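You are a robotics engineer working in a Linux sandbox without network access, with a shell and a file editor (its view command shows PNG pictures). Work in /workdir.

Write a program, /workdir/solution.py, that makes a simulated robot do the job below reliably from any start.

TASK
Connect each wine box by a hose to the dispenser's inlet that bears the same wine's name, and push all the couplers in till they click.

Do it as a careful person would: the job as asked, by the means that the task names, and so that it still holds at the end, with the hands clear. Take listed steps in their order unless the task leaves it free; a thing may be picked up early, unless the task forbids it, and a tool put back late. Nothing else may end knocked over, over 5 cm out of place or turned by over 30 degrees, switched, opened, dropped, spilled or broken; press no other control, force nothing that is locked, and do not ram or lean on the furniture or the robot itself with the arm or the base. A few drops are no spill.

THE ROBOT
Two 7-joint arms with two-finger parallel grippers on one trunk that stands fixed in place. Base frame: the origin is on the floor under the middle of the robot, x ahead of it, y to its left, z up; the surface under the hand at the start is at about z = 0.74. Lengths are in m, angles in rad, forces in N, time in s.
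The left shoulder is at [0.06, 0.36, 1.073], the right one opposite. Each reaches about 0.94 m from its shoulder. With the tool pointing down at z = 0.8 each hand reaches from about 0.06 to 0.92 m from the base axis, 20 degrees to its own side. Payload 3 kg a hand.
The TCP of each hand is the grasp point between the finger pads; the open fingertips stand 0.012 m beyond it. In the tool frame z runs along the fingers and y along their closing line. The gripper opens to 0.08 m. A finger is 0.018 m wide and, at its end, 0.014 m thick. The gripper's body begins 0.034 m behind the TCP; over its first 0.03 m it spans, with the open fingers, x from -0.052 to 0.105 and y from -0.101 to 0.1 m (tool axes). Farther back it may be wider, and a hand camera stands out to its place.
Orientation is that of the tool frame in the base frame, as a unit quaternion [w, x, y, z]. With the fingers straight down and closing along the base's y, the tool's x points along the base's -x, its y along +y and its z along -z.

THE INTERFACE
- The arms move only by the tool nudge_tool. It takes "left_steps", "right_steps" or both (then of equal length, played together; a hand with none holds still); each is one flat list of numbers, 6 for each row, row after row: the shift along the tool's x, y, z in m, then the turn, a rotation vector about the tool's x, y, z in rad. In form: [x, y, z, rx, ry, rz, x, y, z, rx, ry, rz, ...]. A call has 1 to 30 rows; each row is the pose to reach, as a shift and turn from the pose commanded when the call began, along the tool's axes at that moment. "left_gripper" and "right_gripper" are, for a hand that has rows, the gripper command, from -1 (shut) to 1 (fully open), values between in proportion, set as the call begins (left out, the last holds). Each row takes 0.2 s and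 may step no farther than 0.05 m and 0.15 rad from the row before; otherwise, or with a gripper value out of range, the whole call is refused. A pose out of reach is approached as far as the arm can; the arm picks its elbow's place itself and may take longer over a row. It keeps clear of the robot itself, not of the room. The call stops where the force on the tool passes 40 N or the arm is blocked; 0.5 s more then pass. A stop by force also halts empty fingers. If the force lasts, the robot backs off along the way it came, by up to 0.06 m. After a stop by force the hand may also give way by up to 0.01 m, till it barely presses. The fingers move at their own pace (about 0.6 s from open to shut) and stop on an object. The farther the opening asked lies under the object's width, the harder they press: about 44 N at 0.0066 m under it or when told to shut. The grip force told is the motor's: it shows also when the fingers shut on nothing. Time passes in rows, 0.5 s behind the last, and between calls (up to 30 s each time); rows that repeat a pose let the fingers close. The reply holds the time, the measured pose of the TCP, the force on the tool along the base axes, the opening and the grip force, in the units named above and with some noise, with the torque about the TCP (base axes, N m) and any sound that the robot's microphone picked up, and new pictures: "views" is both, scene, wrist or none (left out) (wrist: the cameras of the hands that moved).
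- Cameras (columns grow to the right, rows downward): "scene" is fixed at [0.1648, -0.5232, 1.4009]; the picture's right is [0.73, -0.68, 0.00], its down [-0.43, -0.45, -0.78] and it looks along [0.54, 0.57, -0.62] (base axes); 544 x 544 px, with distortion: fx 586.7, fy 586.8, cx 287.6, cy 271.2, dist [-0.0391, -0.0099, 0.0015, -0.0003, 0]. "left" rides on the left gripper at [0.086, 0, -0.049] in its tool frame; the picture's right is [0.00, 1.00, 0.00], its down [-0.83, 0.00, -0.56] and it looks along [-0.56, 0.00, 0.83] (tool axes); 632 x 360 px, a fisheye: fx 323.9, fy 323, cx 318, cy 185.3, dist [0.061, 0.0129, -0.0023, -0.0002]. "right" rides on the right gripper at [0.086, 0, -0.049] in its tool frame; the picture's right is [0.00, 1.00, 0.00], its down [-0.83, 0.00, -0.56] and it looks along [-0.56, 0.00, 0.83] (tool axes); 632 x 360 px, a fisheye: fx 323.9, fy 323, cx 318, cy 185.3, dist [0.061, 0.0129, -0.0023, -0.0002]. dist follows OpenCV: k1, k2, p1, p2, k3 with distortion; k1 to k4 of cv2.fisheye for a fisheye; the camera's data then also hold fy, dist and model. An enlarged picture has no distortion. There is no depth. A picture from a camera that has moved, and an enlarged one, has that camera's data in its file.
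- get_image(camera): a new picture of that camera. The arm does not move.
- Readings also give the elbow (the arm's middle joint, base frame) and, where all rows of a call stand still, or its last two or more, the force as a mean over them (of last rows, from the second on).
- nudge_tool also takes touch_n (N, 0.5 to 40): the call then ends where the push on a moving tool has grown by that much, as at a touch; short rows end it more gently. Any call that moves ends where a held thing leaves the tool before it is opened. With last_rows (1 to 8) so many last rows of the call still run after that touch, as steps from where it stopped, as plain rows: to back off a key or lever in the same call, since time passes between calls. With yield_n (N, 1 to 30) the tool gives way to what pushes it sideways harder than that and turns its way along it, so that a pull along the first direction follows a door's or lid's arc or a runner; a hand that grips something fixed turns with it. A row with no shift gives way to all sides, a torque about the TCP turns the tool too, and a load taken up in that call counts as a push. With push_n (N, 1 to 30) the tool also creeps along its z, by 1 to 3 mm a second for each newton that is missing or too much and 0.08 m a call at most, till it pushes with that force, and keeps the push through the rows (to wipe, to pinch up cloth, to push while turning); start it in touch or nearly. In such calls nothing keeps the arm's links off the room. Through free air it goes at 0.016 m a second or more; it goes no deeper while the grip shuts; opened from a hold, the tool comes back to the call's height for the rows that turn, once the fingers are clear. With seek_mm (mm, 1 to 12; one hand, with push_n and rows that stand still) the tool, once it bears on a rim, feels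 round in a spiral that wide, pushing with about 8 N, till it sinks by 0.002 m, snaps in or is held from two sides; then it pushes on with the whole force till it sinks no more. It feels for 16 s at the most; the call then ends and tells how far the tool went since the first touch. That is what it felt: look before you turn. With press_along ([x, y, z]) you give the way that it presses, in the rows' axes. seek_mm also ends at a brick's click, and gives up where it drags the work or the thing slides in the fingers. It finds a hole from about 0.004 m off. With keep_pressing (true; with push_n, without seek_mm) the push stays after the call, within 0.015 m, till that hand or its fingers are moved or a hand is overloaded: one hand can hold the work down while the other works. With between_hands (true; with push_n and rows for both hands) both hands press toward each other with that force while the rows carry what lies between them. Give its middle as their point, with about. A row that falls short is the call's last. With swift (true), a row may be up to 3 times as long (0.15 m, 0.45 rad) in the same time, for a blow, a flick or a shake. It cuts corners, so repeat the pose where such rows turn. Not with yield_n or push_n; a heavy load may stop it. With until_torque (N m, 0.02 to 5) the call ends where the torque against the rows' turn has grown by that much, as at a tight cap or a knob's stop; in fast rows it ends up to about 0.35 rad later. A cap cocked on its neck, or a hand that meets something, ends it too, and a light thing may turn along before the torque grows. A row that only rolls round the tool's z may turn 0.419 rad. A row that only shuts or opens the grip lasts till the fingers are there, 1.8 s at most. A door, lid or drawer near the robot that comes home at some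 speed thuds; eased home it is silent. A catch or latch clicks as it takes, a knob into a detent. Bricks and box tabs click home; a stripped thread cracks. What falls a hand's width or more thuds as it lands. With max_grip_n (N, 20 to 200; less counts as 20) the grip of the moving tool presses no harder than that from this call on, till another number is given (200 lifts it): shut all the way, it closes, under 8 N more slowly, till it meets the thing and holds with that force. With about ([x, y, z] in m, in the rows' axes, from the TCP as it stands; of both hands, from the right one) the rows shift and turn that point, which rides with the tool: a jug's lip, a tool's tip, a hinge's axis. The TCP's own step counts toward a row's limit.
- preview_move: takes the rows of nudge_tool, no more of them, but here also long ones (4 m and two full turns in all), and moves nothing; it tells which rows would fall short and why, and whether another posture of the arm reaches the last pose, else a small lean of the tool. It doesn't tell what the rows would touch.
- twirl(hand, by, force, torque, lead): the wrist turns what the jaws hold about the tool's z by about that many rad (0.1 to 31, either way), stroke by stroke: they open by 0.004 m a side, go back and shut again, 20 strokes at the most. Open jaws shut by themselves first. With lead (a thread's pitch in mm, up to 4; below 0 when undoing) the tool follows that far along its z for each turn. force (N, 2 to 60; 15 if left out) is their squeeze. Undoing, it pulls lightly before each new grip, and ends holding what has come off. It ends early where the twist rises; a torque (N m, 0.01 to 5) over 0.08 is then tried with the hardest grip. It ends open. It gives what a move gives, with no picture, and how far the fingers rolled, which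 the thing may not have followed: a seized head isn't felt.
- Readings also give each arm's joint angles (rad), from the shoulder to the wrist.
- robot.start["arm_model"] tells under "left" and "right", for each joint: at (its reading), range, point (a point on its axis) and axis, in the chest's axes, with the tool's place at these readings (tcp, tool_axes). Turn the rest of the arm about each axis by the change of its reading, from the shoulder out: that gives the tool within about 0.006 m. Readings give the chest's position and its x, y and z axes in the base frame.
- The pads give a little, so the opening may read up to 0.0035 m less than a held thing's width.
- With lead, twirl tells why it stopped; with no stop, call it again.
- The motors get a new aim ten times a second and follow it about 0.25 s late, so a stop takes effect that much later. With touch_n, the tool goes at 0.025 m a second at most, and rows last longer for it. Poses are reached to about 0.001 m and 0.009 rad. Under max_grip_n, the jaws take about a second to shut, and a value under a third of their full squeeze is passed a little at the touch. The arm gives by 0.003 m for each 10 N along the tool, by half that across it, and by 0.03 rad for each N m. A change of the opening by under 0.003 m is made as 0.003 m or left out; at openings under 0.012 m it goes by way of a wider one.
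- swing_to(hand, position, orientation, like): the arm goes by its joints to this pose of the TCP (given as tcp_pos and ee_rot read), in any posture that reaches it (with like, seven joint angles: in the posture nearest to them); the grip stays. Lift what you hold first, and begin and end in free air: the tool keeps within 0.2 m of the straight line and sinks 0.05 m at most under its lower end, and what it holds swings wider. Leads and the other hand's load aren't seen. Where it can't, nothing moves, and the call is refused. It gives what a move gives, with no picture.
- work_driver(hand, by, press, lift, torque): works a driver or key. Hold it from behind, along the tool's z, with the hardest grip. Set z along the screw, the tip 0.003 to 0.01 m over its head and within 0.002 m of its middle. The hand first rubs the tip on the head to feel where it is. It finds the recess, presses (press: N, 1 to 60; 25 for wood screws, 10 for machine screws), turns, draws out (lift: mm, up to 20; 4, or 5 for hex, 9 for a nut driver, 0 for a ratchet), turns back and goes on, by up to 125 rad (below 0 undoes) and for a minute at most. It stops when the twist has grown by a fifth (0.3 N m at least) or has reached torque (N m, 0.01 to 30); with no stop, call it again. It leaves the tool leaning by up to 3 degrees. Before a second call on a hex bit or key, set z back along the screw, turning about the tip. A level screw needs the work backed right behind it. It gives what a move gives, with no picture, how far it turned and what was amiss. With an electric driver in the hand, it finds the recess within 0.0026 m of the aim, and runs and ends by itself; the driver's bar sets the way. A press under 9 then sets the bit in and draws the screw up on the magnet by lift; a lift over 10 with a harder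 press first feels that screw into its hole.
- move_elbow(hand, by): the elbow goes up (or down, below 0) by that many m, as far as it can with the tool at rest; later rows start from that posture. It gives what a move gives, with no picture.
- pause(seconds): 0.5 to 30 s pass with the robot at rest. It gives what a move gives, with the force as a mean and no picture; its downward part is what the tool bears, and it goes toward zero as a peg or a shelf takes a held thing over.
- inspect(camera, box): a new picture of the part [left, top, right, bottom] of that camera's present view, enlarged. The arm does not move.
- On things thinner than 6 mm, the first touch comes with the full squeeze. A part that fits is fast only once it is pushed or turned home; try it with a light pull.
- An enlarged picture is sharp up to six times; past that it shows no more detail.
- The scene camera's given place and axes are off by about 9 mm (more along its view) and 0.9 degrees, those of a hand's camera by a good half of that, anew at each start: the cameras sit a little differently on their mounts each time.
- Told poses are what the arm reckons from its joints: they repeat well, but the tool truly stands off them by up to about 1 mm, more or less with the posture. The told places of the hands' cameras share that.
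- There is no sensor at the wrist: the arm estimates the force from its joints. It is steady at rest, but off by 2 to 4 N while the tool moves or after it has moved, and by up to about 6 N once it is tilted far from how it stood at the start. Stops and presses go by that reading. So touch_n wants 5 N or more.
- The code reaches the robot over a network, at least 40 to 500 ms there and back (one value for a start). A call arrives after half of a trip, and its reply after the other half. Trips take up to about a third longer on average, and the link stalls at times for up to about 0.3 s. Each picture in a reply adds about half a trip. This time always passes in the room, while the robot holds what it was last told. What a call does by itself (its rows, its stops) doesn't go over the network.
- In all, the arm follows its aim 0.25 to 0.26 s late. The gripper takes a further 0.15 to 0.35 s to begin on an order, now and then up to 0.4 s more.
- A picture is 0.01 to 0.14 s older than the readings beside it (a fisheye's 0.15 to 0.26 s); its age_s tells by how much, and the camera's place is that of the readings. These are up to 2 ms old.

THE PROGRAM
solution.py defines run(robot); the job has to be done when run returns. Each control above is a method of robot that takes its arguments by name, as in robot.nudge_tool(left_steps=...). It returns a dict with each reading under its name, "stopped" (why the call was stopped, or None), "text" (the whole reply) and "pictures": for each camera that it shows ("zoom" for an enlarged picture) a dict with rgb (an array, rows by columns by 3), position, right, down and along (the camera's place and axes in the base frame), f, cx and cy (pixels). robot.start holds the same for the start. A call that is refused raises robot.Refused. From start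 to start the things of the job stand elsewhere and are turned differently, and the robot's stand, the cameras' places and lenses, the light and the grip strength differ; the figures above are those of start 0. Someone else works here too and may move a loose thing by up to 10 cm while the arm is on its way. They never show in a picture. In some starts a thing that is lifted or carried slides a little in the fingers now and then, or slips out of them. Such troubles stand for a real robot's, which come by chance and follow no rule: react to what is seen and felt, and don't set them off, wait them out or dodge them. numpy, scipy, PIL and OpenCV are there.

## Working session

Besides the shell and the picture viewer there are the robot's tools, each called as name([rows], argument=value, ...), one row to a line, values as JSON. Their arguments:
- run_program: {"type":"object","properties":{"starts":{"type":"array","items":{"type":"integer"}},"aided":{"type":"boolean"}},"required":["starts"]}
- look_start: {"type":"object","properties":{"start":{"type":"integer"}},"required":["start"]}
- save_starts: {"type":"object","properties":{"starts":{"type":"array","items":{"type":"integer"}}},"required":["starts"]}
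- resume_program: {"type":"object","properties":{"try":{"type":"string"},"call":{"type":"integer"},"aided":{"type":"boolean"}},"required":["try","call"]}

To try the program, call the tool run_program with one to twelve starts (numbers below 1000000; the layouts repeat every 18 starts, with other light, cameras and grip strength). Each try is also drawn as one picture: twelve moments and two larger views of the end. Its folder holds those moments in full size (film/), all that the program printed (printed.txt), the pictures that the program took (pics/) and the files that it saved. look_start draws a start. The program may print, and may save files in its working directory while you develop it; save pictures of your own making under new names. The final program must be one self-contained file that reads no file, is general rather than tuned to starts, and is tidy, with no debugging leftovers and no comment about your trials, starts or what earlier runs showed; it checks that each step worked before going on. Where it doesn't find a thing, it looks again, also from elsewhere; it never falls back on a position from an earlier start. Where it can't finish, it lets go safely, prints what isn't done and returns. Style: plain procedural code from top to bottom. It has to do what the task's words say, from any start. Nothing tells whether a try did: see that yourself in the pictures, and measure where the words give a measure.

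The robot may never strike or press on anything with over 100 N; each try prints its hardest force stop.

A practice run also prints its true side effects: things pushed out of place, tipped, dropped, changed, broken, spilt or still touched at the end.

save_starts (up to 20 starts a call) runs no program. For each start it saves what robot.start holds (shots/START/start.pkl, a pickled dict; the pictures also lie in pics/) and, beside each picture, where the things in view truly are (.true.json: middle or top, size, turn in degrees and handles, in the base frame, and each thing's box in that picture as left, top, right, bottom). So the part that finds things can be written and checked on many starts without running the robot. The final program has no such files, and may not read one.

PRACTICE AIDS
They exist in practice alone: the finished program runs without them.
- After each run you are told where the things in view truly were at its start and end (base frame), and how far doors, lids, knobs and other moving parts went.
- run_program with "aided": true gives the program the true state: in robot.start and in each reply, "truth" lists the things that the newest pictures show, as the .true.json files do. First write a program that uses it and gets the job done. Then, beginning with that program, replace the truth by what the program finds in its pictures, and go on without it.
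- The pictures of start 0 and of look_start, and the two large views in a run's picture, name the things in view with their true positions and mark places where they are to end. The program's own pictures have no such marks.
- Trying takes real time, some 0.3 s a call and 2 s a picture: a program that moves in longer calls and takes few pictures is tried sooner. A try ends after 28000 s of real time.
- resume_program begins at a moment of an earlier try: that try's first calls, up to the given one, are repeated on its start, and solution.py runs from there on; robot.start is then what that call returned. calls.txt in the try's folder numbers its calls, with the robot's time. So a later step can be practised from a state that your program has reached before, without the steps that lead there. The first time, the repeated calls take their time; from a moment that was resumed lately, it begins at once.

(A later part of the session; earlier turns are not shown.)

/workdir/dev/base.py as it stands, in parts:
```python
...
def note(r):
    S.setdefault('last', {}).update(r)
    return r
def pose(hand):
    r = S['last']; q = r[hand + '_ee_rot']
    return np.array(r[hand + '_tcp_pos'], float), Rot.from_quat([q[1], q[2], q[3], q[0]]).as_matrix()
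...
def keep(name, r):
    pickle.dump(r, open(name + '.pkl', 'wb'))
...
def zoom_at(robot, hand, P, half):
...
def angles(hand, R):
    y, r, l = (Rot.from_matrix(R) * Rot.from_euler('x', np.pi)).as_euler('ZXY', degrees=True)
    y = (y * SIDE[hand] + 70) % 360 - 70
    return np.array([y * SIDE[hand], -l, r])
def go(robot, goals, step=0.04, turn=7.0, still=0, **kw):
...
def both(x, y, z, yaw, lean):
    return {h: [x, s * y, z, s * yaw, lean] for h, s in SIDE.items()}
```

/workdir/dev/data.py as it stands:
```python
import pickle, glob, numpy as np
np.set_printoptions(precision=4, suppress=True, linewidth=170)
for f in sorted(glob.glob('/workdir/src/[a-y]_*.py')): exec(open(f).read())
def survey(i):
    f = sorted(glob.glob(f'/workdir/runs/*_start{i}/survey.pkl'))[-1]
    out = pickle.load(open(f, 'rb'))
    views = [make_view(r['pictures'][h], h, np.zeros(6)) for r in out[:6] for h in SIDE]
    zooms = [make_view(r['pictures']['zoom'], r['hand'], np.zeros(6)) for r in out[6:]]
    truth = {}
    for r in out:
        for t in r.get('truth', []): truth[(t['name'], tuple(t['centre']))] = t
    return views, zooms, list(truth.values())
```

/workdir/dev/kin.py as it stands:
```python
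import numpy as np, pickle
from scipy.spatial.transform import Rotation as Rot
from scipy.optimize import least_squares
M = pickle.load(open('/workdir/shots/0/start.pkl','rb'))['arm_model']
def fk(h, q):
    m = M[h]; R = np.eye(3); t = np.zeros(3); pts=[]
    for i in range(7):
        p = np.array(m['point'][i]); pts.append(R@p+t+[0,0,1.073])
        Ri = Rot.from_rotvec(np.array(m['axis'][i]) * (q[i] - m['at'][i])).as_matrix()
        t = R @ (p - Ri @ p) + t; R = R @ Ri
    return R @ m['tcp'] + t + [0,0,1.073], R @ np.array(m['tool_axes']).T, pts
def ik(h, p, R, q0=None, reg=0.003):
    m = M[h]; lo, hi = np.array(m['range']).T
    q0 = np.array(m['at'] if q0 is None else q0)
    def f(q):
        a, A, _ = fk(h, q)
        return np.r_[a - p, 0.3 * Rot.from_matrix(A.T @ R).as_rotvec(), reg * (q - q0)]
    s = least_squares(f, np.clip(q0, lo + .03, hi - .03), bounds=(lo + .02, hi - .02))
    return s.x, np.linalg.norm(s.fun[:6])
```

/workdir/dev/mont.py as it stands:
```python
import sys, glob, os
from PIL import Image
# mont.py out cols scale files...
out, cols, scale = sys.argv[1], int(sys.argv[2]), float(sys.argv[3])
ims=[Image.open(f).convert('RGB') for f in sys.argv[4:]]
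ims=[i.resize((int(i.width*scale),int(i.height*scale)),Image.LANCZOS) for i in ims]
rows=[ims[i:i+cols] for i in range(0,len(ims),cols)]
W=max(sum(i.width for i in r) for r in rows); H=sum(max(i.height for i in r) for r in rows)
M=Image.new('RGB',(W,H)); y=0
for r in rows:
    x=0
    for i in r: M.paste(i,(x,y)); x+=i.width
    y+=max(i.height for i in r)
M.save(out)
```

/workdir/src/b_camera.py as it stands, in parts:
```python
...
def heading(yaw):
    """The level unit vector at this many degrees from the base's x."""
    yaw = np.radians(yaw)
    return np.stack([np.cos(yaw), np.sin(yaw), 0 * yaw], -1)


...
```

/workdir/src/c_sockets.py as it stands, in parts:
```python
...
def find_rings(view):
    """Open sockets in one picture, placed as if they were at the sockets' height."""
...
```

View /workdir/v/m.png

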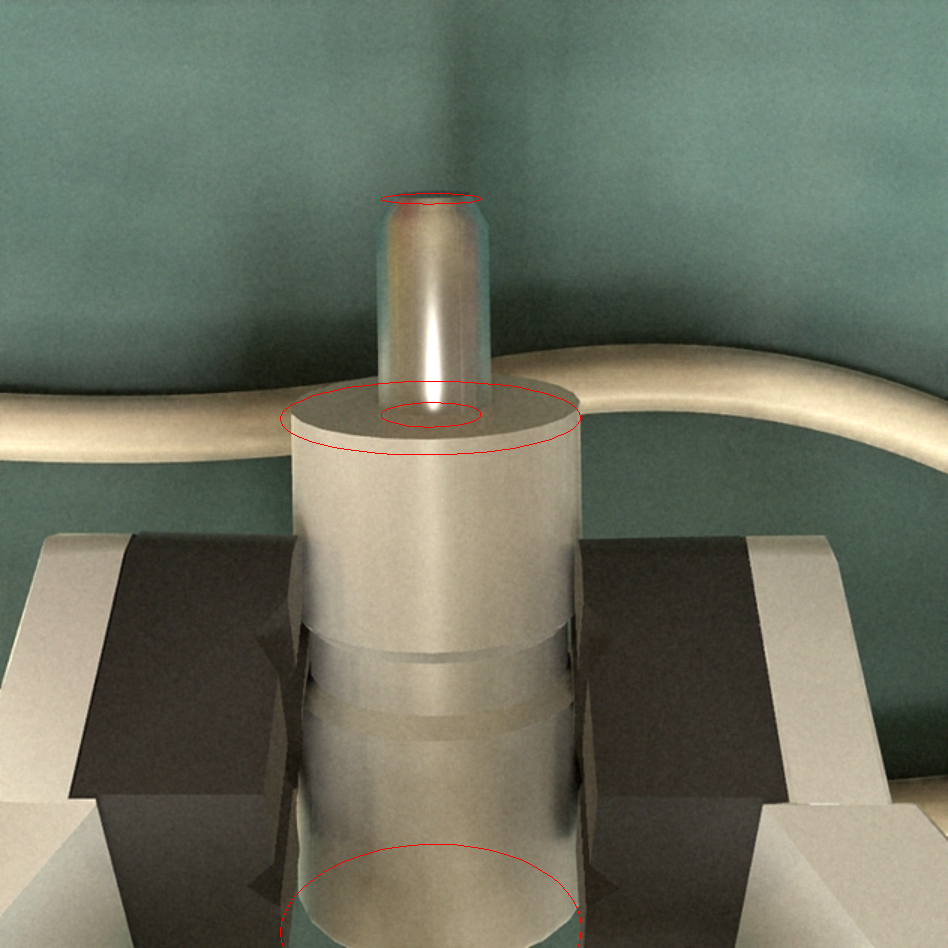

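```bash
cd /workdir && cat > dev/e7.py <<'EOF'
import builtins
def print(*a, **k): pass
P = builtins.print
def sounds(r):
    return [l for l in r['text'].split('\n') if not l.startswith(('left_','right_','chest','clock', 'left joints', 'right joints'))]
def line(tag, r, s):
    p = pose('left')[0]
    P(tag, (1000 * (p - s)).round(1), 'F', r['left_ft_force'], 'T', r['left_wrist_torque'], r['left_finger_gap'], 't', r['clock'], sounds(r))
def run(robot):
    note(robot.start)
    c = np.array([0.602, 0.291, 0.749]); yaw = 82
    f = np.array([np.cos(np.radians(yaw)), np.sin(np.radians(yaw)), 0])
    g = c - 0.0045 * f + [0, 0, 0.0075]
    go(robot, {'left': [0.55, 0.3, 1.0, yaw, 35], 'right': [0.55, -0.2, 1.0, -120, 0]}, left_gripper=0.0)
    go(robot, {'left': [*(g + [0, 0, .04]), yaw, 35]})
    r = go(robot, {'left': [*g, yaw, 35]}, step=0.01, still=2); line('grasp', r, g)
    r = note(robot.nudge_tool(left_steps=[0]*6, left_gripper=-1)); line('shut', r, g)
    go(robot, {'left': [*(g + [0, 0, .08]), yaw, 35]})
    s = np.array([0.7897, 0.1544, 0.7975])
    go(robot, {'left': [0.66, 0.2, 0.83, 0, 35], 'right': [0.70, -0.04, 0.86, -112, -35]})
    r = go(robot, {'left': [0.70, s[1], s[2], 0, 35]}, still=3, views='wrist'); keep('pre', r)
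    keep('prez', robot.inspect(camera='left', box=[228, 180, 408, 360]))
    robot.get_image(camera='right')
    for dz in (0, 1, 2, -1, 3, -2):
        r = go(robot, {'left': [s[0] - 0.034, s[1], s[2] + dz / 1000, 0, 35]}, step=0.005, still=3)
        if dz == 0: keep('side', zoom_at(robot, 'right', s - [0.01, 0, 0.0075], 30))
        for d in (28, 26):
            r = go(robot, {'left': [s[0] - d / 1000, s[1], s[2] + dz / 1000, 0, 35]}, step=0.002, still=3)
            line((dz, d), r, s)
        zoom_at(robot, 'right', s - [0.01, 0, 0.0075], 30)
        if pose('left')[0][0] > s[0] - 0.028:
            for d in (24, 22, 20, 19, 18, 17, 16, 15, 14, 13):
                r = go(robot, {'left': [s[0] - d / 1000, s[1], s[2] + dz / 1000, 0, 35]}, step=0.002, still=3)
                line((dz, d), r, s)
                if abs(r['left_ft_force'][0]) > 26: break
            zoom_at(robot, 'right', s - [0.01, 0, 0.0075], 30)
            break
        r = go(robot, {'left': [s[0] - 0.034, s[1], s[2] + dz / 1000, 0, 35]}, step=0.005)
EOF
cat dev/base.py dev/e7.py > solution.py
```

```text
(no output)
```

run_program(starts=[3])

```text
start 3: the program ran to its end; ended at 44 s after 24 calls; force stops 0; side effects: wine hose0 a is still touched; picture: runs/013_start3/film.png
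truly, at the start (base frame, m): wine hose middle [0.586, -0.004, 0.745]; hose coupler middle [0.602, 0.291, 0.749], turned -8.0 degrees; hose coupler middle [0.596, -0.299, 0.749], turned 2.0 degrees; wine hose middle [0.582, 0.071, 0.746]; hose coupler middle [0.575, 0.365, 0.749], turned -3.0 degrees; hose coupler middle [0.648, -0.216, 0.749], turned 20.0 degrees; wine hose middle [0.668, 0.04, 0.744]; hose coupler middle [0.675, 0.337, 0.749], turned -1.0 degrees; hose coupler middle [0.666, -0.257, 0.749], turned 2.0 degrees; wine hose middle [0.701, 0.111, 0.744]; hose coupler middle [0.694, 0.408, 0.749], turned 1.0 degrees; hose coupler middle [0.708, -0.185, 0.749], turned 1.0 degrees; tawny wine box middle [0.817, -0.323, 0.807], turned -98.0 degrees; rose wine box middle [0.87, -0.175, 0.807], turned -90.0 degrees
truly, at the end (base frame, m): wine hose middle [0.601, -0.023, 0.751]; hose coupler middle [0.77, 0.154, 0.787], turned -65.0 degrees; hose coupler middle [0.599, -0.3, 0.749], turned 16.0 degrees; wine hose middle [0.59, 0.072, 0.744]; hose coupler middle [0.601, 0.362, 0.749], turned -14.0 degrees; wine hose middle [0.668, 0.04, 0.744]; hose coupler middle [0.675, 0.337, 0.749], turned -2.0 degrees; wine hose middle [0.701, 0.111, 0.744]; hose coupler middle [0.694, 0.408, 0.749], turned 1.0 degrees; hose coupler middle [0.708, -0.185, 0.749], turned 1.0 degrees; red wine box middle [0.868, 0.271, 0.807], turned -86.0 degrees; rose wine box middle [0.87, -0.175, 0.807], turned -90.0 degrees; white wine box middle [0.844, 0.432, 0.807], turned -60.0 degrees; tawny wine box middle [0.817, -0.323, 0.807], turned -98.0 degrees
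grasp [-0.4  0.5  3.4] F [0.0, 0.8, 11.4] T [0.08, 0.43, 0.04] 0.0403 t 9.0 []
shut [-0.9  0.3  3.6] F [-4.4, 2.3, 13.7] T [-0.09, 0.38, 0.0] 0.0165 t 10.5 []
(0, 28) [-30.1   0.2  -0.6] F [-7.2, 3.1, -0.1] T [-0.05, 0.07, 0.14] 0.0162 t 25.2 []
(0, 26) [-30.2   0.5  -0.9] F [-19.6, 5.6, 1.3] T [0.06, 0.12, 0.23] 0.0162 t 27.3 []
(1, 28) [-28.1  -0.1   1.6] F [1.4, 3.0, 0.3] T [0.07, -0.08, 0.13] 0.0162 t 32.5 []
(1, 26) [-27.1   0.    1.7] F [-3.4, 2.0, 1.9] T [0.05, -0.11, 0.16] 0.0162 t 34.4 []
(1, 24) [-26.1  -0.1   0.9] F [-8.9, 4.5, 2.2] T [-0.11, -0.07, -0.03] 0.0162 t 36.8 []
(1, 22) [-24.4   0.    0.2] F [-13.7, 4.8, 2.7] T [0.0, 0.08, 0.09] 0.0162 t 38.9 []
(1, 20) [-23.8   0.    0.1] F [-24.7, 6.9, 3.3] T [0.03, 0.27, 0.17] 0.0162 t 41.0 []
(1, 19) [-22.5   0.3  -0.1] F [-35.8, 9.3, 3.8] T [0.0, 0.32, 0.19] 0.0162 t 43.1 []
```

```bash
cd /workdir && ls runs/013_start3/pics; python dev/mont.py v/m.png 3 0.66 $(ls runs/013_start3/pics/*zoom.png | tail -4) $(ls runs/013_start3/pics/*_right.png | tail -1)
```

```text
000_left.json
000_left.png
000_right.json
000_right.png
000_scene.json
000_scene.png
009_left.json
009_left.png
011_zoom.json
011_zoom.png
012_right.json
012_right.png
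015_zoom.json
015_zoom.png
018_zoom.json
018_zoom.png
025_zoom.json
025_zoom.png
031_zoom.json
031_zoom.png
```

View /workdir/v/m.png

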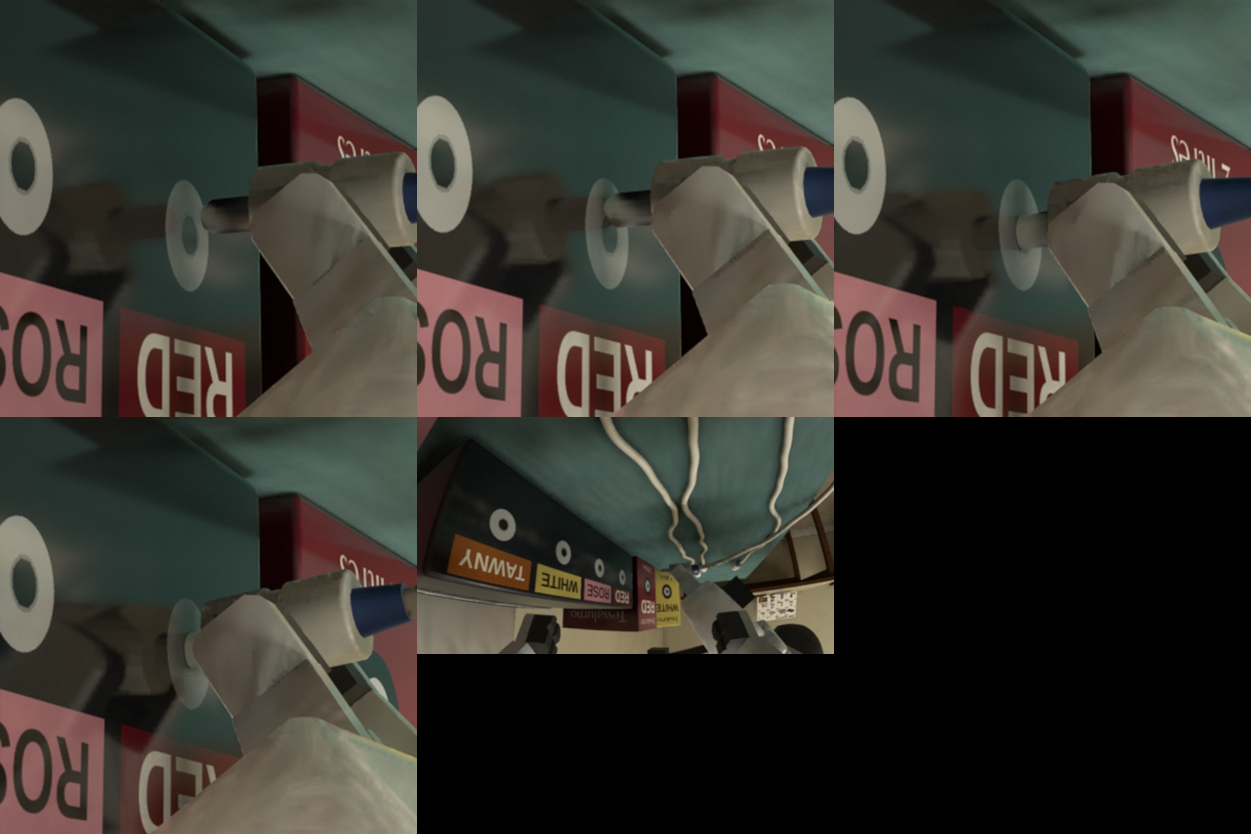

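```bash
cd /workdir && sed -i 's/left_gripper=0.0)/left_gripper=-0.4)/; s/^    c = np.array(\[0.602, 0.291, 0.749\]); yaw = 82/    c = np.array([0.575, 0.365, 0.749]); yaw = 87/' dev/e7.py && cat >> dev/e7.py <<'EOF'
    for d in (17, 19, 21, 23, 25, 27, 30, 34):
        r = go(robot, {'left': [s[0] - d / 1000, s[1], s[2], 0, 35]}, step=0.005, still=3)
        line(d, r, s)
    zoom_at(robot, 'right', s - [0.01, 0, 0.0075], 30)
EOF
cat dev/base.py dev/e7.py > solution.py
```

```text
(no output)
```

run_program(starts=[3])

```text
start 3: the program ran to its end; ended at 57 s after 32 calls; force stops 1, the hardest at 42 N; side effects: wine hose1 a is still touched; picture: runs/014_start3/film.png
truly, at the start (base frame, m): wine hose middle [0.586, -0.004, 0.745]; hose coupler middle [0.602, 0.291, 0.749], turned -8.0 degrees; hose coupler middle [0.596, -0.299, 0.749], turned 2.0 degrees; wine hose middle [0.582, 0.071, 0.746]; hose coupler middle [0.575, 0.365, 0.749], turned -3.0 degrees; hose coupler middle [0.648, -0.216, 0.749], turned 20.0 degrees; wine hose middle [0.668, 0.04, 0.744]; hose coupler middle [0.675, 0.337, 0.749], turned -1.0 degrees; hose coupler middle [0.666, -0.257, 0.749], turned 2.0 degrees; wine hose middle [0.701, 0.111, 0.744]; hose coupler middle [0.694, 0.408, 0.749], turned 1.0 degrees; hose coupler middle [0.708, -0.185, 0.749], turned 1.0 degrees; tawny wine box middle [0.817, -0.323, 0.807], turned -98.0 degrees; rose wine box middle [0.87, -0.175, 0.807], turned -90.0 degrees
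truly, at the end (base frame, m): wine hose middle [0.583, -0.005, 0.746]; hose coupler middle [0.602, 0.289, 0.749], turned -8.0 degrees; hose coupler middle [0.598, -0.3, 0.749], turned 3.0 degrees; wine hose middle [0.609, 0.027, 0.754]; hose coupler middle [0.76, 0.154, 0.79], turned -92.0 degrees; wine hose middle [0.668, 0.04, 0.744]; hose coupler middle [0.675, 0.337, 0.749], turned -2.0 degrees; wine hose middle [0.701, 0.111, 0.744]; hose coupler middle [0.694, 0.408, 0.749], turned 1.0 degrees; hose coupler middle [0.708, -0.185, 0.749], turned 1.0 degrees; red wine box middle [0.868, 0.271, 0.807], turned -86.0 degrees; rose wine box middle [0.87, -0.175, 0.807], turned -90.0 degrees; white wine box middle [0.844, 0.432, 0.807], turned -60.0 degrees; tawny wine box middle [0.817, -0.323, 0.807], turned -98.0 degrees
grasp [-0.6  0.3 -0.7] F [2.0, -0.3, 0.6] T [0.06, 0.08, 0.04] 0.0238 t 8.9 []
shut [-0.6  0.2 -0.6] F [2.0, -0.2, 0.6] T [0.06, 0.08, 0.05] 0.0165 t 10.2 []
(0, 28) [-28.7   0.2  -0.9] F [-0.5, 1.1, -2.5] T [-0.12, 0.23, -0.01] 0.0165 t 25.1 []
(0, 26) [-27.2   0.1  -1. ] F [-3.4, 0.8, -4.3] T [-0.1, 0.29, 0.0] 0.0165 t 27.0 []
(0, 24) [-24.2   0.2  -1.1] F [-6.8, 3.4, -5.9] T [-0.17, 0.28, 0.01] 0.0165 t 29.5 []
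(0, 22) [-23.7   0.2  -1. ] F [-9.0, 3.6, -6.4] T [-0.17, 0.24, 0.04] 0.0165 t 31.4 []
(0, 20) [-21.9   0.1  -1. ] F [-16.8, 5.2, -6.4] T [-0.16, 0.28, -0.01] 0.0165 t 33.2 []
(0, 19) [-18.8   0.2  -0.7] F [-13.4, 4.2, -8.7] T [-0.09, 0.31, 0.1] 0.0165 t 35.1 ['heard: snap']
(0, 18) [-18.4   0.3  -0.6] F [-14.1, 4.6, -10.4] T [-0.13, 0.3, 0.05] 0.0165 t 36.8 []
(0, 17) [-18.4   0.3  -0.5] F [-17.1, 5.1, -9.9] T [-0.09, 0.37, 0.08] 0.0165 t 38.5 []
(0, 16) [-18.2   0.1  -0.4] F [-23.1, 7.0, -10.6] T [-0.06, 0.38, 0.06] 0.0165 t 40.4 []
(0, 15) [-18.1   0.   -0.1] F [-34.4, 9.9, -8.7] T [-0.07, 0.43, -0.01] 0.0165 t 42.2 []
17 [-18.    0.3   0.1] F [-4.4, 1.5, -2.1] T [-0.14, 0.08, -0.03] 0.0165 t 44.2 ['stops so far: 1, the hardest at 42 N', 'stopped in row 3 (left hand): the force on the tool passed its limit at 42 N (the readings are from after the stop); the commanded pose is now the measured one']
19 [-18.    0.3   0. ] F [-1.3, 1.0, -1.3] T [-0.15, 0.06, -0.04] 0.0165 t 45.9 ['stops so far: 1, the hardest at 42 N']
21 [-18.    0.1   0.1] F [7.1, 0.9, -2.4] T [-0.15, -0.04, -0.11] 0.0165 t 47.6 ['stops so far: 1, the hardest at 42 N']
23 [-20.4   0.1   0.2] F [16.2, -1.7, -4.3] T [-0.17, -0.04, -0.07] 0.0165 t 49.5 ['stops so far: 1, the hardest at 42 N']
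25 [-30.8  -0.9  -0.9] F [1.1, 1.6, -0.6] T [-0.13, -0.11, -0.1] 0.0165 t 51.1 ['heard: pop', 'stops so far: 1, the hardest at 42 N']
27 [-27.8   0.2   0.6] F [-2.0, 2.3, 0.7] T [-0.2, -0.05, -0.03] 0.0165 t 52.8 ['stops so far: 1, the hardest at 42 N']
30 [-28.9   0.3   0.1] F [0.9, 2.5, 2.6] T [-0.15, -0.13, -0.07] 0.0165 t 54.5 ['stops so far: 1, the hardest at 42 N']
34 [-34.5  -0.6  -0.3] F [1.0, 1.3, -1.2] T [-0.11, -0.1, -0.07] 0.0165 t 56.4 ['stops so far: 1, the hardest at 42 N']
```

```bash
cd /workdir && cat > dev/t3.py <<'EOF'
exec(open('/workdir/dev/data.py').read())
def hand_rot(yaw, lean, roll=0.0):
    return (Rotation.from_euler('ZXY', [yaw, roll, -lean], degrees=True) * Rotation.from_euler('x', np.pi)).as_matrix()
bar=np.array([[sx*w,y,z] for sx in(-1,1) for y in np.linspace(-.101,.101,21) for w,z in ((.017,-.034),(.021,-.07),(.025,-.11))])
cam=np.array([[x,y,z] for x,z in ((.0965,-.052),(.112,-.071),(.091,-.085),(.077,-.065)) for y in (-.013,.013)])
def dist(P,c,yaw,half):
    d=P-c; q=np.abs(np.stack([d@heading(yaw),d@heading(yaw+90),d[:,2]],-1))-half
    return (np.linalg.norm(np.maximum(q,0),axis=1)+np.minimum(q.max(1),0)).min()
H=np.array([.085,.05,.0675])
for i in range(18):
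    views,zooms,truth=survey(i)
    B={}
    for t in truth:
        if 'box' in t['name']: B[t['name'].split()[0]]=(np.array(t['centre']),t['yaw']+90)
    out=[];R={}
    for n in ('white','red','rose','tawny'):
        c,y=B[n]; reach=.085*np.cos(np.radians(y))+.05*abs(np.sin(np.radians(y)))
        d=(0.96-reach-c[0])/np.cos(np.radians(y)); R[n]=(c+d*heading(y),y,d)
    for n in R:
        c,y,d=R[n]; s=c-.085*heading(y); s[2]=.79; cl=[]
        for roll in (0,-20,20):
            Q=hand_rot(y,35,roll); Q0=hand_rot(y,35)
            tcp=s-0.018*heading(y)+Q@Q0.T@[0,0,.0075]
            P=tcp+np.r_[bar,cam]@Q.T
            cl.append(min([dist(P,R[m][0],R[m][1],H) for m in R if m!=n]))
        out.append('%s y%.3f %+3d d%2d cl %3d/%3d/%3d'%(n[:2],B[n][0][1],y,1000*d,*(1000*np.array(cl))))
    print(i,' | '.join(out))
EOF
python dev/t3.py
```

```text
0 wh y0.418  +4 d 4 cl  19/ 21/ 18 | re y0.280  +0 d 0 cl  22/ 21/ 24 | ro y-0.179  +0 d37 cl  22/ 24/ 21 | ta y-0.320  -6 d10 cl  17/ 16/ 19
1 wh y0.377  +7 d34 cl  15/ 19/ 14 | re y0.233  -1 d 2 cl  21/ 20/ 25 | ro y-0.216  -1 d16 cl  26/ 31/ 26 | ta y-0.363  -1 d14 cl  21/ 21/ 27
2 wh y0.317 +15 d25 cl   3/  9/  1 | re y0.180  +0 d 0 cl  21/ 18/ 26 | ro y-0.274  +1 d 6 cl  16/ 16/ 16 | ta y-0.402  +4 d 3 cl  32/ 32/ 32Traceback (most recent call last):
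  File "/workdir/dev/t3.py", line 17, in <module>
    c,y=B[n]; reach=.085*np.cos(np.radians(y))+.05*abs(np.sin(np.radians(y)))
        ~^^^
KeyError: 'white'
```

```bash
cd /workdir && cat >> dev/data.py <<'EOF'

import json
def truths(i):
    """boxes by name and couplers of a layout, from everything saved"""
    T = []
    for f in glob.glob(f'/workdir/shots/{i}/pics/*.true.json'): T += json.load(open(f))['things']
    for f in glob.glob(f'/workdir/runs/0[01]*_start{i}/survey.pkl'):
        for r in pickle.load(open(f, 'rb')): T += r.get('truth', [])
    B = {t['name'].split()[0]: (np.array(t['centre']), t['yaw'] + 90) for t in T if 'box' in t['name']}
    C = []
    for t in T:
        if 'coupler' in t['name'] and not any(np.linalg.norm(np.array(t['centre']) - c[0]) < 0.004 for c in C): C.append((np.array(t['centre']), t['yaw']))
    return B, C
EOF
python - <<'EOF'
s=open('/workdir/dev/t3.py').read()
a=s.index("    views,zooms"); b=s.index("    out=[]")
s=s[:a]+"    B,C=truths(i)\n"+s[b:]
open('/workdir/dev/t3.py','w').write(s)
EOF
python dev/t3.py
```

```text
0 wh y0.418  +4 d 4 cl  19/ 21/ 18 | re y0.280  +0 d 0 cl  22/ 21/ 24 | ro y-0.179  +0 d37 cl  22/ 24/ 21 | ta y-0.320  -6 d10 cl  17/ 16/ 19
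1 wh y0.377  +7 d34 cl  15/ 19/ 14 | re y0.233  -1 d 2 cl  21/ 20/ 25 | ro y-0.216  -1 d16 cl  26/ 31/ 26 | ta y-0.363  -1 d14 cl  21/ 21/ 27
2 wh y0.317 +15 d25 cl   3/  9/  1 | re y0.180  +0 d 0 cl  21/ 18/ 26 | ro y-0.274  +1 d 6 cl  16/ 16/ 16 | ta y-0.402  +4 d 3 cl  32/ 32/ 32
3 wh y0.432 +30 d20 cl -17/ -1/-26 | re y0.271  +4 d 3 cl  44/ 40/ 54 | ro y-0.175  +0 d 5 cl  24/ 29/ 22 | ta y-0.323  -8 d52 cl  14/ 13/ 20
4 wh y0.407  -3 d12 cl  29/ 30/ 29 | re y0.276  -6 d19 cl  13/ 12/ 14 | ro y-0.187  +0 d 9 cl  22/ 23/ 22 | ta y-0.314  -2 d31 cl  21/ 21/ 22
5 wh y0.319 +12 d11 cl   8/ 13/  5 | re y0.170  -2 d23 cl  20/ 18/ 26 | ro y-0.271  +4 d22 cl  19/ 21/ 18 | ta y-0.410  +0 d 0 cl  22/ 22/ 24
6 wh y0.409  +6 d27 cl  17/ 19/ 16 | re y0.280  +0 d12 cl  21/ 20/ 23 | ro y-0.175  +3 d22 cl  20/ 22/ 19 | ta y-0.315  -2 d47 cl  21/ 20/ 23
7 wh y0.418  +1 d 7 cl  22/ 23/ 22 | re y0.283  -1 d22 cl  22/ 22/ 23 | ro y-0.180  +0 d 0 cl  21/ 21/ 21 | ta y-0.298  +1 d27 cl  25/ 22/ 25
8 wh y0.410  +0 d 0 cl  23/ 28/ 23 | re y0.265  +0 d22 cl  23/ 23/ 28 | ro y-0.180  +0 d 0 cl  23/ 23/ 23 | ta y-0.311  +0 d28 cl  23/ 23/ 23
9 wh y0.363  +2 d 0 cl  12/ 17/ 12 | re y0.225  +6 d21 cl  37/ 37/ 39 | ro y-0.231  -5 d37 cl  37/ 40/ 36 | ta y-0.381 -11 d27 cl   3/  2/ 12
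10 wh y0.420  +4 d23 cl  18/ 21/ 17 | re y0.276  +1 d11 cl  25/ 25/ 28 | ro y-0.178  +2 d30 cl  20/ 22/ 19 | ta y-0.311  -4 d 2 cl  18/ 17/ 20
11 wh y0.453 +29 d15 cl  -7/  6/-21 | re y0.271  -3 d 7 cl  35/ 30/ 47 | ro y-0.182  -5 d 2 cl  34/ 35/ 34 | ta y-0.310  +0 d 0 cl  15/ 15/ 16
12 wh y0.410  +1 d 0 cl  21/ 21/ 21 | re y0.284  +1 d13 cl  25/ 25/ 25 | ro y-0.173  +5 d-1 cl  25/ 39/ 19 | ta y-0.337 -35 d16 cl -25/-42/-11
13 wh y0.399  +0 d24 cl  23/ 23/ 23 | re y0.280  +0 d 0 cl  23/ 23/ 23 | ro y-0.180  +1 d16 cl  27/ 35/ 24 | ta y-0.343 -18 d25 cl  -1/ -4/ 11
14 wh y0.405  +1 d41 cl  18/ 18/ 18 | re y0.273  +3 d41 cl  30/ 30/ 30 | ro y-0.185  -1 d 0 cl  19/ 19/ 19 | ta y-0.308  +4 d13 cl  30/ 30/ 30
15 wh y0.414 +10 d24 cl  11/ 15/ 10 | re y0.280  +0 d 0 cl  21/ 19/ 24 | ro y-0.178  +6 d 9 cl  16/ 19/ 15 | ta y-0.316  -1 d13 cl  21/ 19/ 23
16 wh y0.414  +2 d 0 cl  17/ 20/ 17 | re y0.272  +3 d34 cl  30/ 30/ 33 | ro y-0.180  +1 d 5 cl  22/ 25/ 21 | ta y-0.326  -4 d 5 cl  19/ 18/ 22
17 wh y0.373 +17 d12 cl   0/  6/ -2 | re y0.227  +0 d22 cl  22/ 19/ 28 | ro y-0.226 -12 d29 cl  55/ 60/ 55 | ta y-0.381 -10 d36 cl   4/ -4/ 25
```

```bash
cd /workdir && cat > dev/t3.py <<'EOF'
exec(open('/workdir/dev/data.py').read())
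exec(open('/workdir/dev/kin.py').read())
def hand_rot(yaw, lean, roll=0.0):
    return (Rotation.from_euler('ZXY', [yaw, roll, -lean], degrees=True) * Rotation.from_euler('x', np.pi)).as_matrix()
m=M['right']; print(np.array(m['range']), np.array(m['point']), m['tcp'], np.array(m['axis']),sep='\n')
for lean in (35,42):
 for y in (0.085,0.105,0.13,0.155,0.17):
  out=[]
  for roll in (0,10,15,20,25):
    Q=hand_rot(0,lean,roll); Q0=hand_rot(0,lean)
    tcp=np.array([0.772,y,0.79])+Q@Q0.T@[0,0,.0075]
    best=min((ik('right',tcp,Q,q0) for q0 in ([0,0.8,0,1.7,-1.5,0,-1.5],[0.5,1,0,1,1,0.5,1.5],[0.5,1.2,0.5,0.8,-1.5,0.5,-1.5])),key=lambda s:s[1])
    out.append('%4.1f q4 %.2f'%(best[1]*1000,best[0][3]))
  print(lean,y,' | '.join(out), best[0].round(2))
for i in range(18):
    views,zooms,truth=survey(i)
    print(i, round(max(r[1] for r in find_rings(views[10]) if abs(r[1])<0.168),3), end='; ')
EOF
python dev/t3.py
```

```text
[[-2.8623  2.8623]
 [-1.7279  1.7279]
 [-2.8623  2.8623]
 [ 0.1047  3.0369]
 [-2.8623  2.8623]
 [-0.576   3.1241]
 [-3.6477  2.0769]]
[[ 0.06   -0.36    0.    ]
 [ 0.06   -0.36    0.    ]
 [-0.0156 -0.3699  0.3067]
 [ 0.0614 -0.3478  0.3264]
 [ 0.4304 -0.2487  0.2352]
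 [ 0.4304 -0.2487  0.2352]
 [ 0.5155 -0.2266  0.1282]]
[0.5155, -0.2266, 0.0282]
[[ 0.      0.      1.    ]
 [-0.1293  0.9916  0.    ]
 [-0.2392 -0.0312  0.9705]
 [-0.2671  0.963  -0.0349]
 [ 0.8734  0.2266 -0.431 ]
 [-0.2511  0.968   0.0002]
 [-0.0006  0.     -1.    ]]
35 0.085  0.0 q4 1.05 |  0.0 q4 1.11 |  0.0 q4 1.13 |  0.0 q4 1.14 |  0.0 q4 1.14 [ 0.14  1.27  0.55  1.14 -1.4   0.25 -1.58]
35 0.105  0.0 q4 0.95 |  0.0 q4 1.03 |  0.0 q4 1.06 |  0.0 q4 1.07 |  0.0 q4 1.07 [ 0.17  1.31  0.57  1.07 -1.38  0.28 -1.61]
35 0.13  0.1 q4 0.78 |  0.0 q4 0.91 |  0.0 q4 0.94 |  0.0 q4 0.97 |  0.0 q4 0.98 [ 0.22  1.37  0.61  0.98 -1.35  0.33 -1.66]
35 0.155  2.1 q4 0.49 |  0.1 q4 0.72 |  0.1 q4 0.79 |  0.0 q4 0.83 |  0.0 q4 0.85 [ 0.28  1.44  0.65  0.85 -1.31  0.38 -1.73]
35 0.17  9.8 q4 0.47 |  0.5 q4 0.50 |  0.1 q4 0.64 |  0.1 q4 0.71 |  0.1 q4 0.74 [ 0.33  1.5   0.68  0.74 -1.28  0.41 -1.79]
42 0.085  0.0 q4 1.10 |  0.0 q4 1.13 |  0.0 q4 1.13 |  0.0 q4 1.13 |  0.1 q4 1.11 [ 0.38  1.19  0.13  1.11 -1.44  0.07 -1.19]
42 0.105  0.0 q4 1.01 |  0.0 q4 1.06 |  0.0 q4 1.07 |  0.0 q4 1.06 |  0.1 q4 1.06 [ 0.4   1.23  0.16  1.06 -1.37  0.11 -1.27]
42 0.13  0.0 q4 0.87 |  0.0 q4 0.94 |  0.0 q4 0.96 |  0.0 q4 0.97 |  0.0 q4 0.96 [ 0.3   1.33  0.44  0.96 -1.54  0.26 -1.33]
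42 0.155  0.1 q4 0.65 |  0.0 q4 0.79 |  0.0 q4 0.82 |  0.0 q4 0.84 |  0.0 q4 0.84 [ 0.34  1.4   0.49  0.84 -1.47  0.31 -1.43]
42 0.17  3.4 q4 0.47 |  0.1 q4 0.65 |  0.1 q4 0.70 |  0.0 q4 0.74 |  0.0 q4 0.75 [ 0.38  1.46  0.52  0.75 -1.43  0.35 -1.51]
0 0.085; 1 0.104; 2 0.044; 3 0.154; 4 0.077; 5 0.069; 6 0.155; 7 0.154; 8 0.152; 9 0.104; 10 0.148; 11 0.145; 12 0.156; 13 0.155; 14 0.157; 15 0.156; 16 0.156; 17 0.116; 
```

```bash
cd /workdir && cat > dev/e8.py <<'EOF'
import builtins
def print(*a, **k): pass
P = builtins.print
def hd(y): return np.array([np.cos(np.radians(y)), np.sin(np.radians(y)), 0])
def run(robot):
    note(robot.start)
    r = go(robot, both(0.58, 0.21, 1.0, 0, 45), views='wrist', left_gripper=0.0, right_gripper=0.0)
    box = max([t for t in r['truth'] if 'box' in t['name']], key=lambda t: abs(t['yaw'] + 90))
    yaw = box['yaw'] + 90; h = 'left' if box['centre'][1] > 0 else 'right'
    s = np.array(box['centre']) - 0.085 * hd(yaw); s[2] = 0.802
    aim = {-35: -2, 30: 12, 29: 10}.get(int(yaw), 0)
    gap = 0.014 + 0.034 * abs(np.tan(np.radians(yaw - aim)))
    go(robot, {h: [*(s - (gap + 0.03) * hd(yaw) + [0, 0, 0.05]), aim, 35]})
    go(robot, {h: [*(s - (gap + 0.008) * hd(yaw)), aim, 35]}, step=0.02)
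    for _ in range(4):
        p, R = pose(h)
        r = note(robot.nudge_tool(**{h + '_steps': [0.] * 6 * 15}, push_n=17, press_along=list(R.T @ hd(yaw))))
        P('push', (1000 * (pose(h)[0] - p)).round(1), r[h + '_ft_force'], r['clock'], r['stopped'])
        if np.linalg.norm(pose(h)[0] - p) < 0.003: break
    P(r['text'][-400:])
    p, R = pose(h)
    side = -np.sign(yaw)
    corner = lambda y: 0.17 * hd(y) + side * 0.05 * hd(y + 90)
    d = corner(yaw) - corner(aim)
    mid = hd((yaw + aim) / 2); d -= mid * (d @ mid)
    rows = [v for i in list(range(1, 21)) + [20] * 5 for v in [*(R.T @ d * i / 20), 0, 0, 0]]
    r = note(robot.nudge_tool(**{h + '_steps': [float(v) for v in rows]}, push_n=17, press_along=list(R.T @ mid)))
    P('turn', d, (1000 * (pose(h)[0] - p)).round(1), r[h + '_ft_force'], r['clock'], r['stopped'])
    p, R = pose(h)
    r = go(robot, {h: [*(p - 0.04 * hd(aim)), aim, 35]})
    r = go(robot, both(0.58, 0.21, 1.0, 0, 45), views='wrist')
    P(box, [t for t in r['truth'] if t['name'] == box['name']])
EOF
cat dev/base.py dev/e8.py > solution.py
```

```text
(no output)
```

run_program(starts=[12,3,11], aided=true)

```text
start 12: the program ran to its end; ended at 29 s after 9 calls; force stops 0; side effects: none; picture: runs/015_start12/film.png
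truly, at the start (base frame, m): wine hose middle [0.598, -0.015, 0.744]; hose coupler middle [0.584, 0.281, 0.749], turned 3.0 degrees; hose coupler middle [0.613, -0.311, 0.749], turned 3.0 degrees; wine hose middle [0.625, 0.144, 0.744]; hose coupler middle [0.605, 0.44, 0.749], turned 4.0 degrees; hose coupler middle [0.644, -0.152, 0.749], turned 4.0 degrees; wine hose middle [0.654, 0.066, 0.744]; hose coupler middle [0.644, 0.362, 0.749], turned 2.0 degrees; hose coupler middle [0.665, -0.23, 0.749], turned 2.0 degrees; wine hose middle [0.717, 0.107, 0.744]; hose coupler middle [0.699, 0.403, 0.749], turned 3.0 degrees; hose coupler middle [0.735, -0.189, 0.749], turned 3.0 degrees; rose wine box middle [0.872, -0.173, 0.807], turned -85.0 degrees; tawny wine box middle [0.848, -0.337, 0.807], turned -125.0 degrees
truly, at the end (base frame, m): wine hose middle [0.598, -0.015, 0.744]; hose coupler middle [0.584, 0.281, 0.749], turned 3.0 degrees; hose coupler middle [0.613, -0.311, 0.749], turned 3.0 degrees; wine hose middle [0.625, 0.144, 0.744]; hose coupler middle [0.605, 0.44, 0.749], turned 4.0 degrees; hose coupler middle [0.644, -0.152, 0.749], turned 4.0 degrees; wine hose middle [0.654, 0.066, 0.744]; hose coupler middle [0.644, 0.362, 0.749], turned 2.0 degrees; hose coupler middle [0.665, -0.23, 0.749], turned 2.0 degrees; wine hose middle [0.717, 0.107, 0.744]; hose coupler middle [0.699, 0.403, 0.749], turned 3.0 degrees; hose coupler middle [0.735, -0.189, 0.749], turned 3.0 degrees; red wine box middle [0.861, 0.284, 0.807], turned -89.0 degrees; rose wine box middle [0.872, -0.173, 0.807], turned -85.0 degrees; tawny wine box middle [0.866, -0.375, 0.807], turned -105.0 degrees; white wine box middle [0.875, 0.41, 0.807], turned -89.0 degrees
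push [ 24.3 -16.9   0.5] [-20.4, 3.1, 5.8] 15.3 None
push [ 0.   0.  -0.1] [-20.0, 3.1, 5.5] 19.1 None
-18.6, 3.17, 5.42]
right_wrist_torque: [0.23, 0.18, -0.62]
right_finger_gap: 0.0395
right_grasp_force: 0.1
right_joint angles: [-0.019, 0.806, 0.026, 1.717, -1.412, 0.051, -1.698]
right_elbow: [0.345, -0.363, 1.2319]
right joints allow a turn about the tool's z of: [6.109, -1.92]
chest position: [-0.0006, 0.0001, 1.0732]
chest axes: [[1.0, 0.0, 0.0006], [0.0, 1.0, -0.0002], [-0.0006, 0.0002, 1.0]]
turn [-0.0306 -0.0916  0.    ] [  -0.6 -104.5   -3.2] [-14.7, -1.4, -2.3] 24.8 None
{'name': 'tawny wine box', 'centre': [0.848, -0.337, 0.807], 'size': [0.1, 0.17, 0.135], 'yaw': -125.0, 'tilt': 0, 'foot_top_z': [0.74, 0.875]} [{'name': 'tawny wine box', 'centre': [0.866, -0.375, 0.807], 'size': [0.1, 0.17, 0.135], 'yaw': -105.0, 'tilt': 0, 'foot_top_z': [0.74, 0.875]}]

start 3: the program ran to its end; ended at 33 s after 10 calls; force stops 1, the hardest at 40 N; side effects: none; picture: runs/015_start3/film.png
truly, at the start (base frame, m): wine hose middle [0.586, -0.004, 0.745]; hose coupler middle [0.602, 0.291, 0.749], turned -8.0 degrees; hose coupler middle [0.596, -0.299, 0.749], turned 2.0 degrees; wine hose middle [0.582, 0.071, 0.746]; hose coupler middle [0.575, 0.365, 0.749], turned -3.0 degrees; hose coupler middle [0.648, -0.216, 0.749], turned 20.0 degrees; wine hose middle [0.668, 0.04, 0.744]; hose coupler middle [0.675, 0.337, 0.749], turned -1.0 degrees; hose coupler middle [0.666, -0.257, 0.749], turned 2.0 degrees; wine hose middle [0.701, 0.111, 0.744]; hose coupler middle [0.694, 0.408, 0.749], turned 1.0 degrees; hose coupler middle [0.708, -0.185, 0.749], turned 1.0 degrees; tawny wine box middle [0.817, -0.323, 0.807], turned -98.0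 degrees; rose wine box middle [0.87, -0.175, 0.807], turned -90.0 degrees
truly, at the end (base frame, m): wine hose middle [0.586, -0.004, 0.745]; hose coupler middle [0.602, 0.291, 0.749], turned -8.0 degrees; hose coupler middle [0.596, -0.299, 0.749], turned 2.0 degrees; wine hose middle [0.582, 0.071, 0.746]; hose coupler middle [0.575, 0.365, 0.749], turned -3.0 degrees; hose coupler middle [0.648, -0.216, 0.749], turned 20.0 degrees; wine hose middle [0.668, 0.04, 0.744]; hose coupler middle [0.675, 0.337, 0.749], turned -1.0 degrees; hose coupler middle [0.666, -0.257, 0.749], turned 2.0 degrees; wine hose middle [0.701, 0.111, 0.744]; hose coupler middle [0.694, 0.408, 0.749], turned 1.0 degrees; hose coupler middle [0.708, -0.185, 0.749], turned 1.0 degrees; tawny wine box middle [0.817, -0.323, 0.807], turned -98.0 degrees; rose wine box middle [0.87, -0.175, 0.807], turned -90.0 degrees; red wine box middle [0.868, 0.271, 0.807], turned -86.0 degrees; white wine box middle [0.868, 0.463, 0.807], turned -78.0 degrees
push [11.3  6.7 -0.3] [1.4, -0.1, -0.4] 14.3 stopped in row 5 (left hand): the force on the tool passed its limit at 40 N (the readings are from after the stop); the commanded pose is now the measured one
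push [13.6  7.5  2. ] [-18.6, -3.5, 6.5] 18.2 None
push [0. 0. 0.] [-18.4, -3.4, 6.6] 22.1 None
: [0.1, -0.14, 0.03]
right_finger_gap: 0.0399
right_grasp_force: 0.0
right_joint angles: [0.049, -0.017, 0.122, 2.407, -1.777, 0.127, -1.234]
right_elbow: [0.1359, -0.346, 1.3901]
left joints allow a turn about the tool's z of: [1.92, -6.109]
chest position: [-0.0007, -0.0002, 1.0731]
chest axes: [[1.0, 0.0, 0.0006], [0.0, 1.0, 0.0002], [-0.0006, -0.0002, 1.0]]
stops so far: 1, the hardest at 40 N
turn [-0.0191  0.0497  0.    ] [ 1.6 59.  -3.2] [-16.8, -3.2, 1.4] 27.9 None
{'name': 'white wine box', 'centre': [0.844, 0.432, 0.807], 'size': [0.1, 0.17, 0.135], 'yaw': -60.0, 'tilt': 0, 'foot_top_z': [0.74, 0.875]} [{'name': 'white wine box', 'centre': [0.868, 0.463, 0.807], 'size': [0.1, 0.17, 0.135], 'yaw': -78.0, 'tilt': 0, 'foot_top_z': [0.74, 0.875]}]

start 11: the program ran to its end; ended at 29 s after 10 calls; force stops 1, the hardest at 40 N; side effects: none; picture: runs/015_start11/film.png
truly, at the start (base frame, m): wine hose middle [0.665, -0.082, 0.747]; hose coupler middle [0.741, 0.196, 0.749], turned -39.0 degrees; hose coupler middle [0.657, -0.377, 0.749], turned 1.0 degrees; wine hose middle [0.645, 0.124, 0.744]; hose coupler middle [0.649, 0.42, 0.749], turned -1.0 degrees; hose coupler middle [0.626, -0.171, 0.749], turned -9.0 degrees; wine hose middle [0.7, -0.005, 0.744]; hose coupler middle [0.662, 0.289, 0.749], turned 12.0 degrees; hose coupler middle [0.73, -0.301, 0.749], turned 5.0 degrees; wine hose middle [0.676, 0.079, 0.749]; hose coupler middle [0.689, 0.367, 0.749], turned -165.0 degrees; hose coupler middle [0.565, -0.189, 0.749], turned -31.0 degrees; rose wine box middle [0.868, -0.182, 0.807], turned -95.0 degrees; tawny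 wine box middle [0.875, -0.31, 0.807], turned -90.0 degrees
truly, at the end (base frame, m): wine hose middle [0.665, -0.082, 0.747]; hose coupler middle [0.741, 0.196, 0.749], turned -39.0 degrees; hose coupler middle [0.657, -0.377, 0.749], turned 1.0 degrees; wine hose middle [0.645, 0.124, 0.744]; hose coupler middle [0.649, 0.42, 0.749], turned -1.0 degrees; hose coupler middle [0.626, -0.171, 0.749], turned -9.0 degrees; wine hose middle [0.7, -0.005, 0.744]; hose coupler middle [0.662, 0.289, 0.749], turned 12.0 degrees; hose coupler middle [0.73, -0.301, 0.749], turned 5.0 degrees; wine hose middle [0.676, 0.079, 0.749]; hose coupler middle [0.689, 0.367, 0.749], turned -165.0 degrees; hose coupler middle [0.565, -0.189, 0.749], turned -31.0 degrees; rose wine box middle [0.868, -0.182, 0.807], turned -95.0 degrees; red wine box middle [0.865, 0.271, 0.807], turned -93.0 degrees; tawny wine box middle [0.875, -0.31, 0.807], turned -90.0 degrees; white wine box middle [0.867, 0.48, 0.807], turned -77.0 degrees
push [9.3 5.3 0.2] [-3.4, -0.8, 1.8] 12.4 stopped in row 4 (left hand): the force on the tool passed its limit at 40 N (the readings are from after the stop); the commanded pose is now the measured one
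push [12.9  6.   1.5] [-16.7, -4.9, 4.6] 15.9 None
push [0. 0. 0.] [-16.5, -4.9, 4.6] 19.5 None
ue: [-0.04, 0.19, 0.02]
right_finger_gap: 0.0399
right_grasp_force: 0.0
right_joint angles: [0.072, -0.019, 0.096, 2.41, -1.758, 0.12, -1.26]
right_elbow: [0.135, -0.347, 1.3911]
left joints allow a turn about the tool's z of: [1.745, -6.109]
chest position: [-0.0004, -0.0002, 1.0729]
chest axes: [[1.0, 0.0, 0.0005], [0.0, 1.0, 0.0002], [-0.0005, -0.0002, 1.0]]
stops so far: 1, the hardest at 40 N
turn [-0.0187  0.0529  0.    ] [ 0.6 63.3  0.2] [-15.3, -1.1, 6.4] 25.1 None
{'name': 'white wine box', 'centre': [0.848, 0.453, 0.807], 'size': [0.1, 0.17, 0.135], 'yaw': -61.0, 'tilt': 0, 'foot_top_z': [0.74, 0.875]} [{'name': 'white wine box', 'centre': [0.867, 0.48, 0.807], 'size': [0.1, 0.17, 0.135], 'yaw': -77.0, 'tilt': 0, 'foot_top_z': [0.74, 0.875]}]
```

```bash
cd /workdir && cat > dev/e9.py <<'EOF'
import builtins
def print(*a, **k): pass
P = builtins.print
def hd(y): return np.array([np.cos(np.radians(y)), np.sin(np.radians(y)), 0])
def sounds(r):
    return [l[:170] for l in r['text'].split('\n') if not l.startswith(('left_','right_','chest','clock', 'left joints', 'right joints', 'stops so'))]
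h = 'right'
def line(tag, r, s):
    p, R = pose(h)
    P(tag, (1000 * (p - s)).round(1), angles(h, R).round(1), 'F', r[h + '_ft_force'], 't', r['clock'], sounds(r))
def run(robot):
    note(robot.start)
    c = np.array([0.596, -0.299, 0.749]); yaw = -88
    g = c - 0.0045 * hd(yaw) + [0, 0, 0.0075]
    go(robot, {h: [0.55, -0.3, 1.0, yaw, 35]}, right_gripper=-0.35)
    go(robot, {h: [*(g + [0, 0, .04]), yaw, 35]})
    r = go(robot, {h: [*g, yaw, 35]}, step=0.01, still=2); line('grasp', r, g)
    r = note(robot.nudge_tool(right_steps=[0]*6, right_gripper=-1))
    go(robot, {h: [*(g + [0, 0, .08]), yaw, 35]})
    go(robot, {h: [0.66, -0.1, 0.83, 0, 35]})
    for n, (y, roll, dy, dz, dyaw, how) in enumerate(TESTS):
        Q = hand_rot(dyaw, 35, roll)
        s = np.array([0.7897, y, 0.7903]) + Q @ hand_rot(dyaw, 35).T @ [0, 0, 0.0075]
        o = s + [0, dy / 1000, dz / 1000]
        r = go(robot, {h: [*(o - 0.08 * hd(dyaw)), dyaw, 35, roll]}, step=0.02, still=3)
        z = robot.inspect(camera=h, box=[228, 180, 408, 360]); z.update({k: v for k, v in r.items() if k != 'pictures'}); keep('held%d' % n, z)
        r = go(robot, {h: [*(o - 0.035 * hd(dyaw)), dyaw, 35, roll]}, step=0.01, still=2)
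        r = go(robot, {h: [*(o - 0.024 * hd(dyaw)), dyaw, 35, roll]}, step=0.001, touch_n=5)
        P('---', y, roll, dy, dz, dyaw, how); line('touch', r, s)
        r = note(robot.nudge_tool(right_steps=[0.] * 6 * 12, press_along=list(pose(h)[1].T @ hd(dyaw)), **how)); line('push', r, s)
        r = go(robot, {h: [*(pose(h)[0] - 0.03 * hd(dyaw)), dyaw, 35, roll]}, step=0.003); line('out', r, s)
A = dict(push_n=28, seek_mm=4); B = dict(push_n=28, yield_n=3); C = dict(push_n=28)
TESTS = [(0.0844, 0, 0, 0, 0, C), (0.0844, 0, 0, 0, 0, A), (0.0844, 0, 0, 0, 0, B), (0.1544, 15, 0, 0, 0, C), (0.0844, 0, 2, 0, 0, C), (0.0844, 0, 2, 0, 0, B), (0.0844, 0, 0, 0, 5, C), (0.0844, 0, 3.5, 0, 0, A), (0.0844, 0, 0, 2, 0, B), (0.0844, 0, 0, -2, 0, A), (0.0844, 0, 0, 0, 10, B)]
EOF
cat dev/base.py dev/e9.py > solution.py
```

```text
(no output)
```

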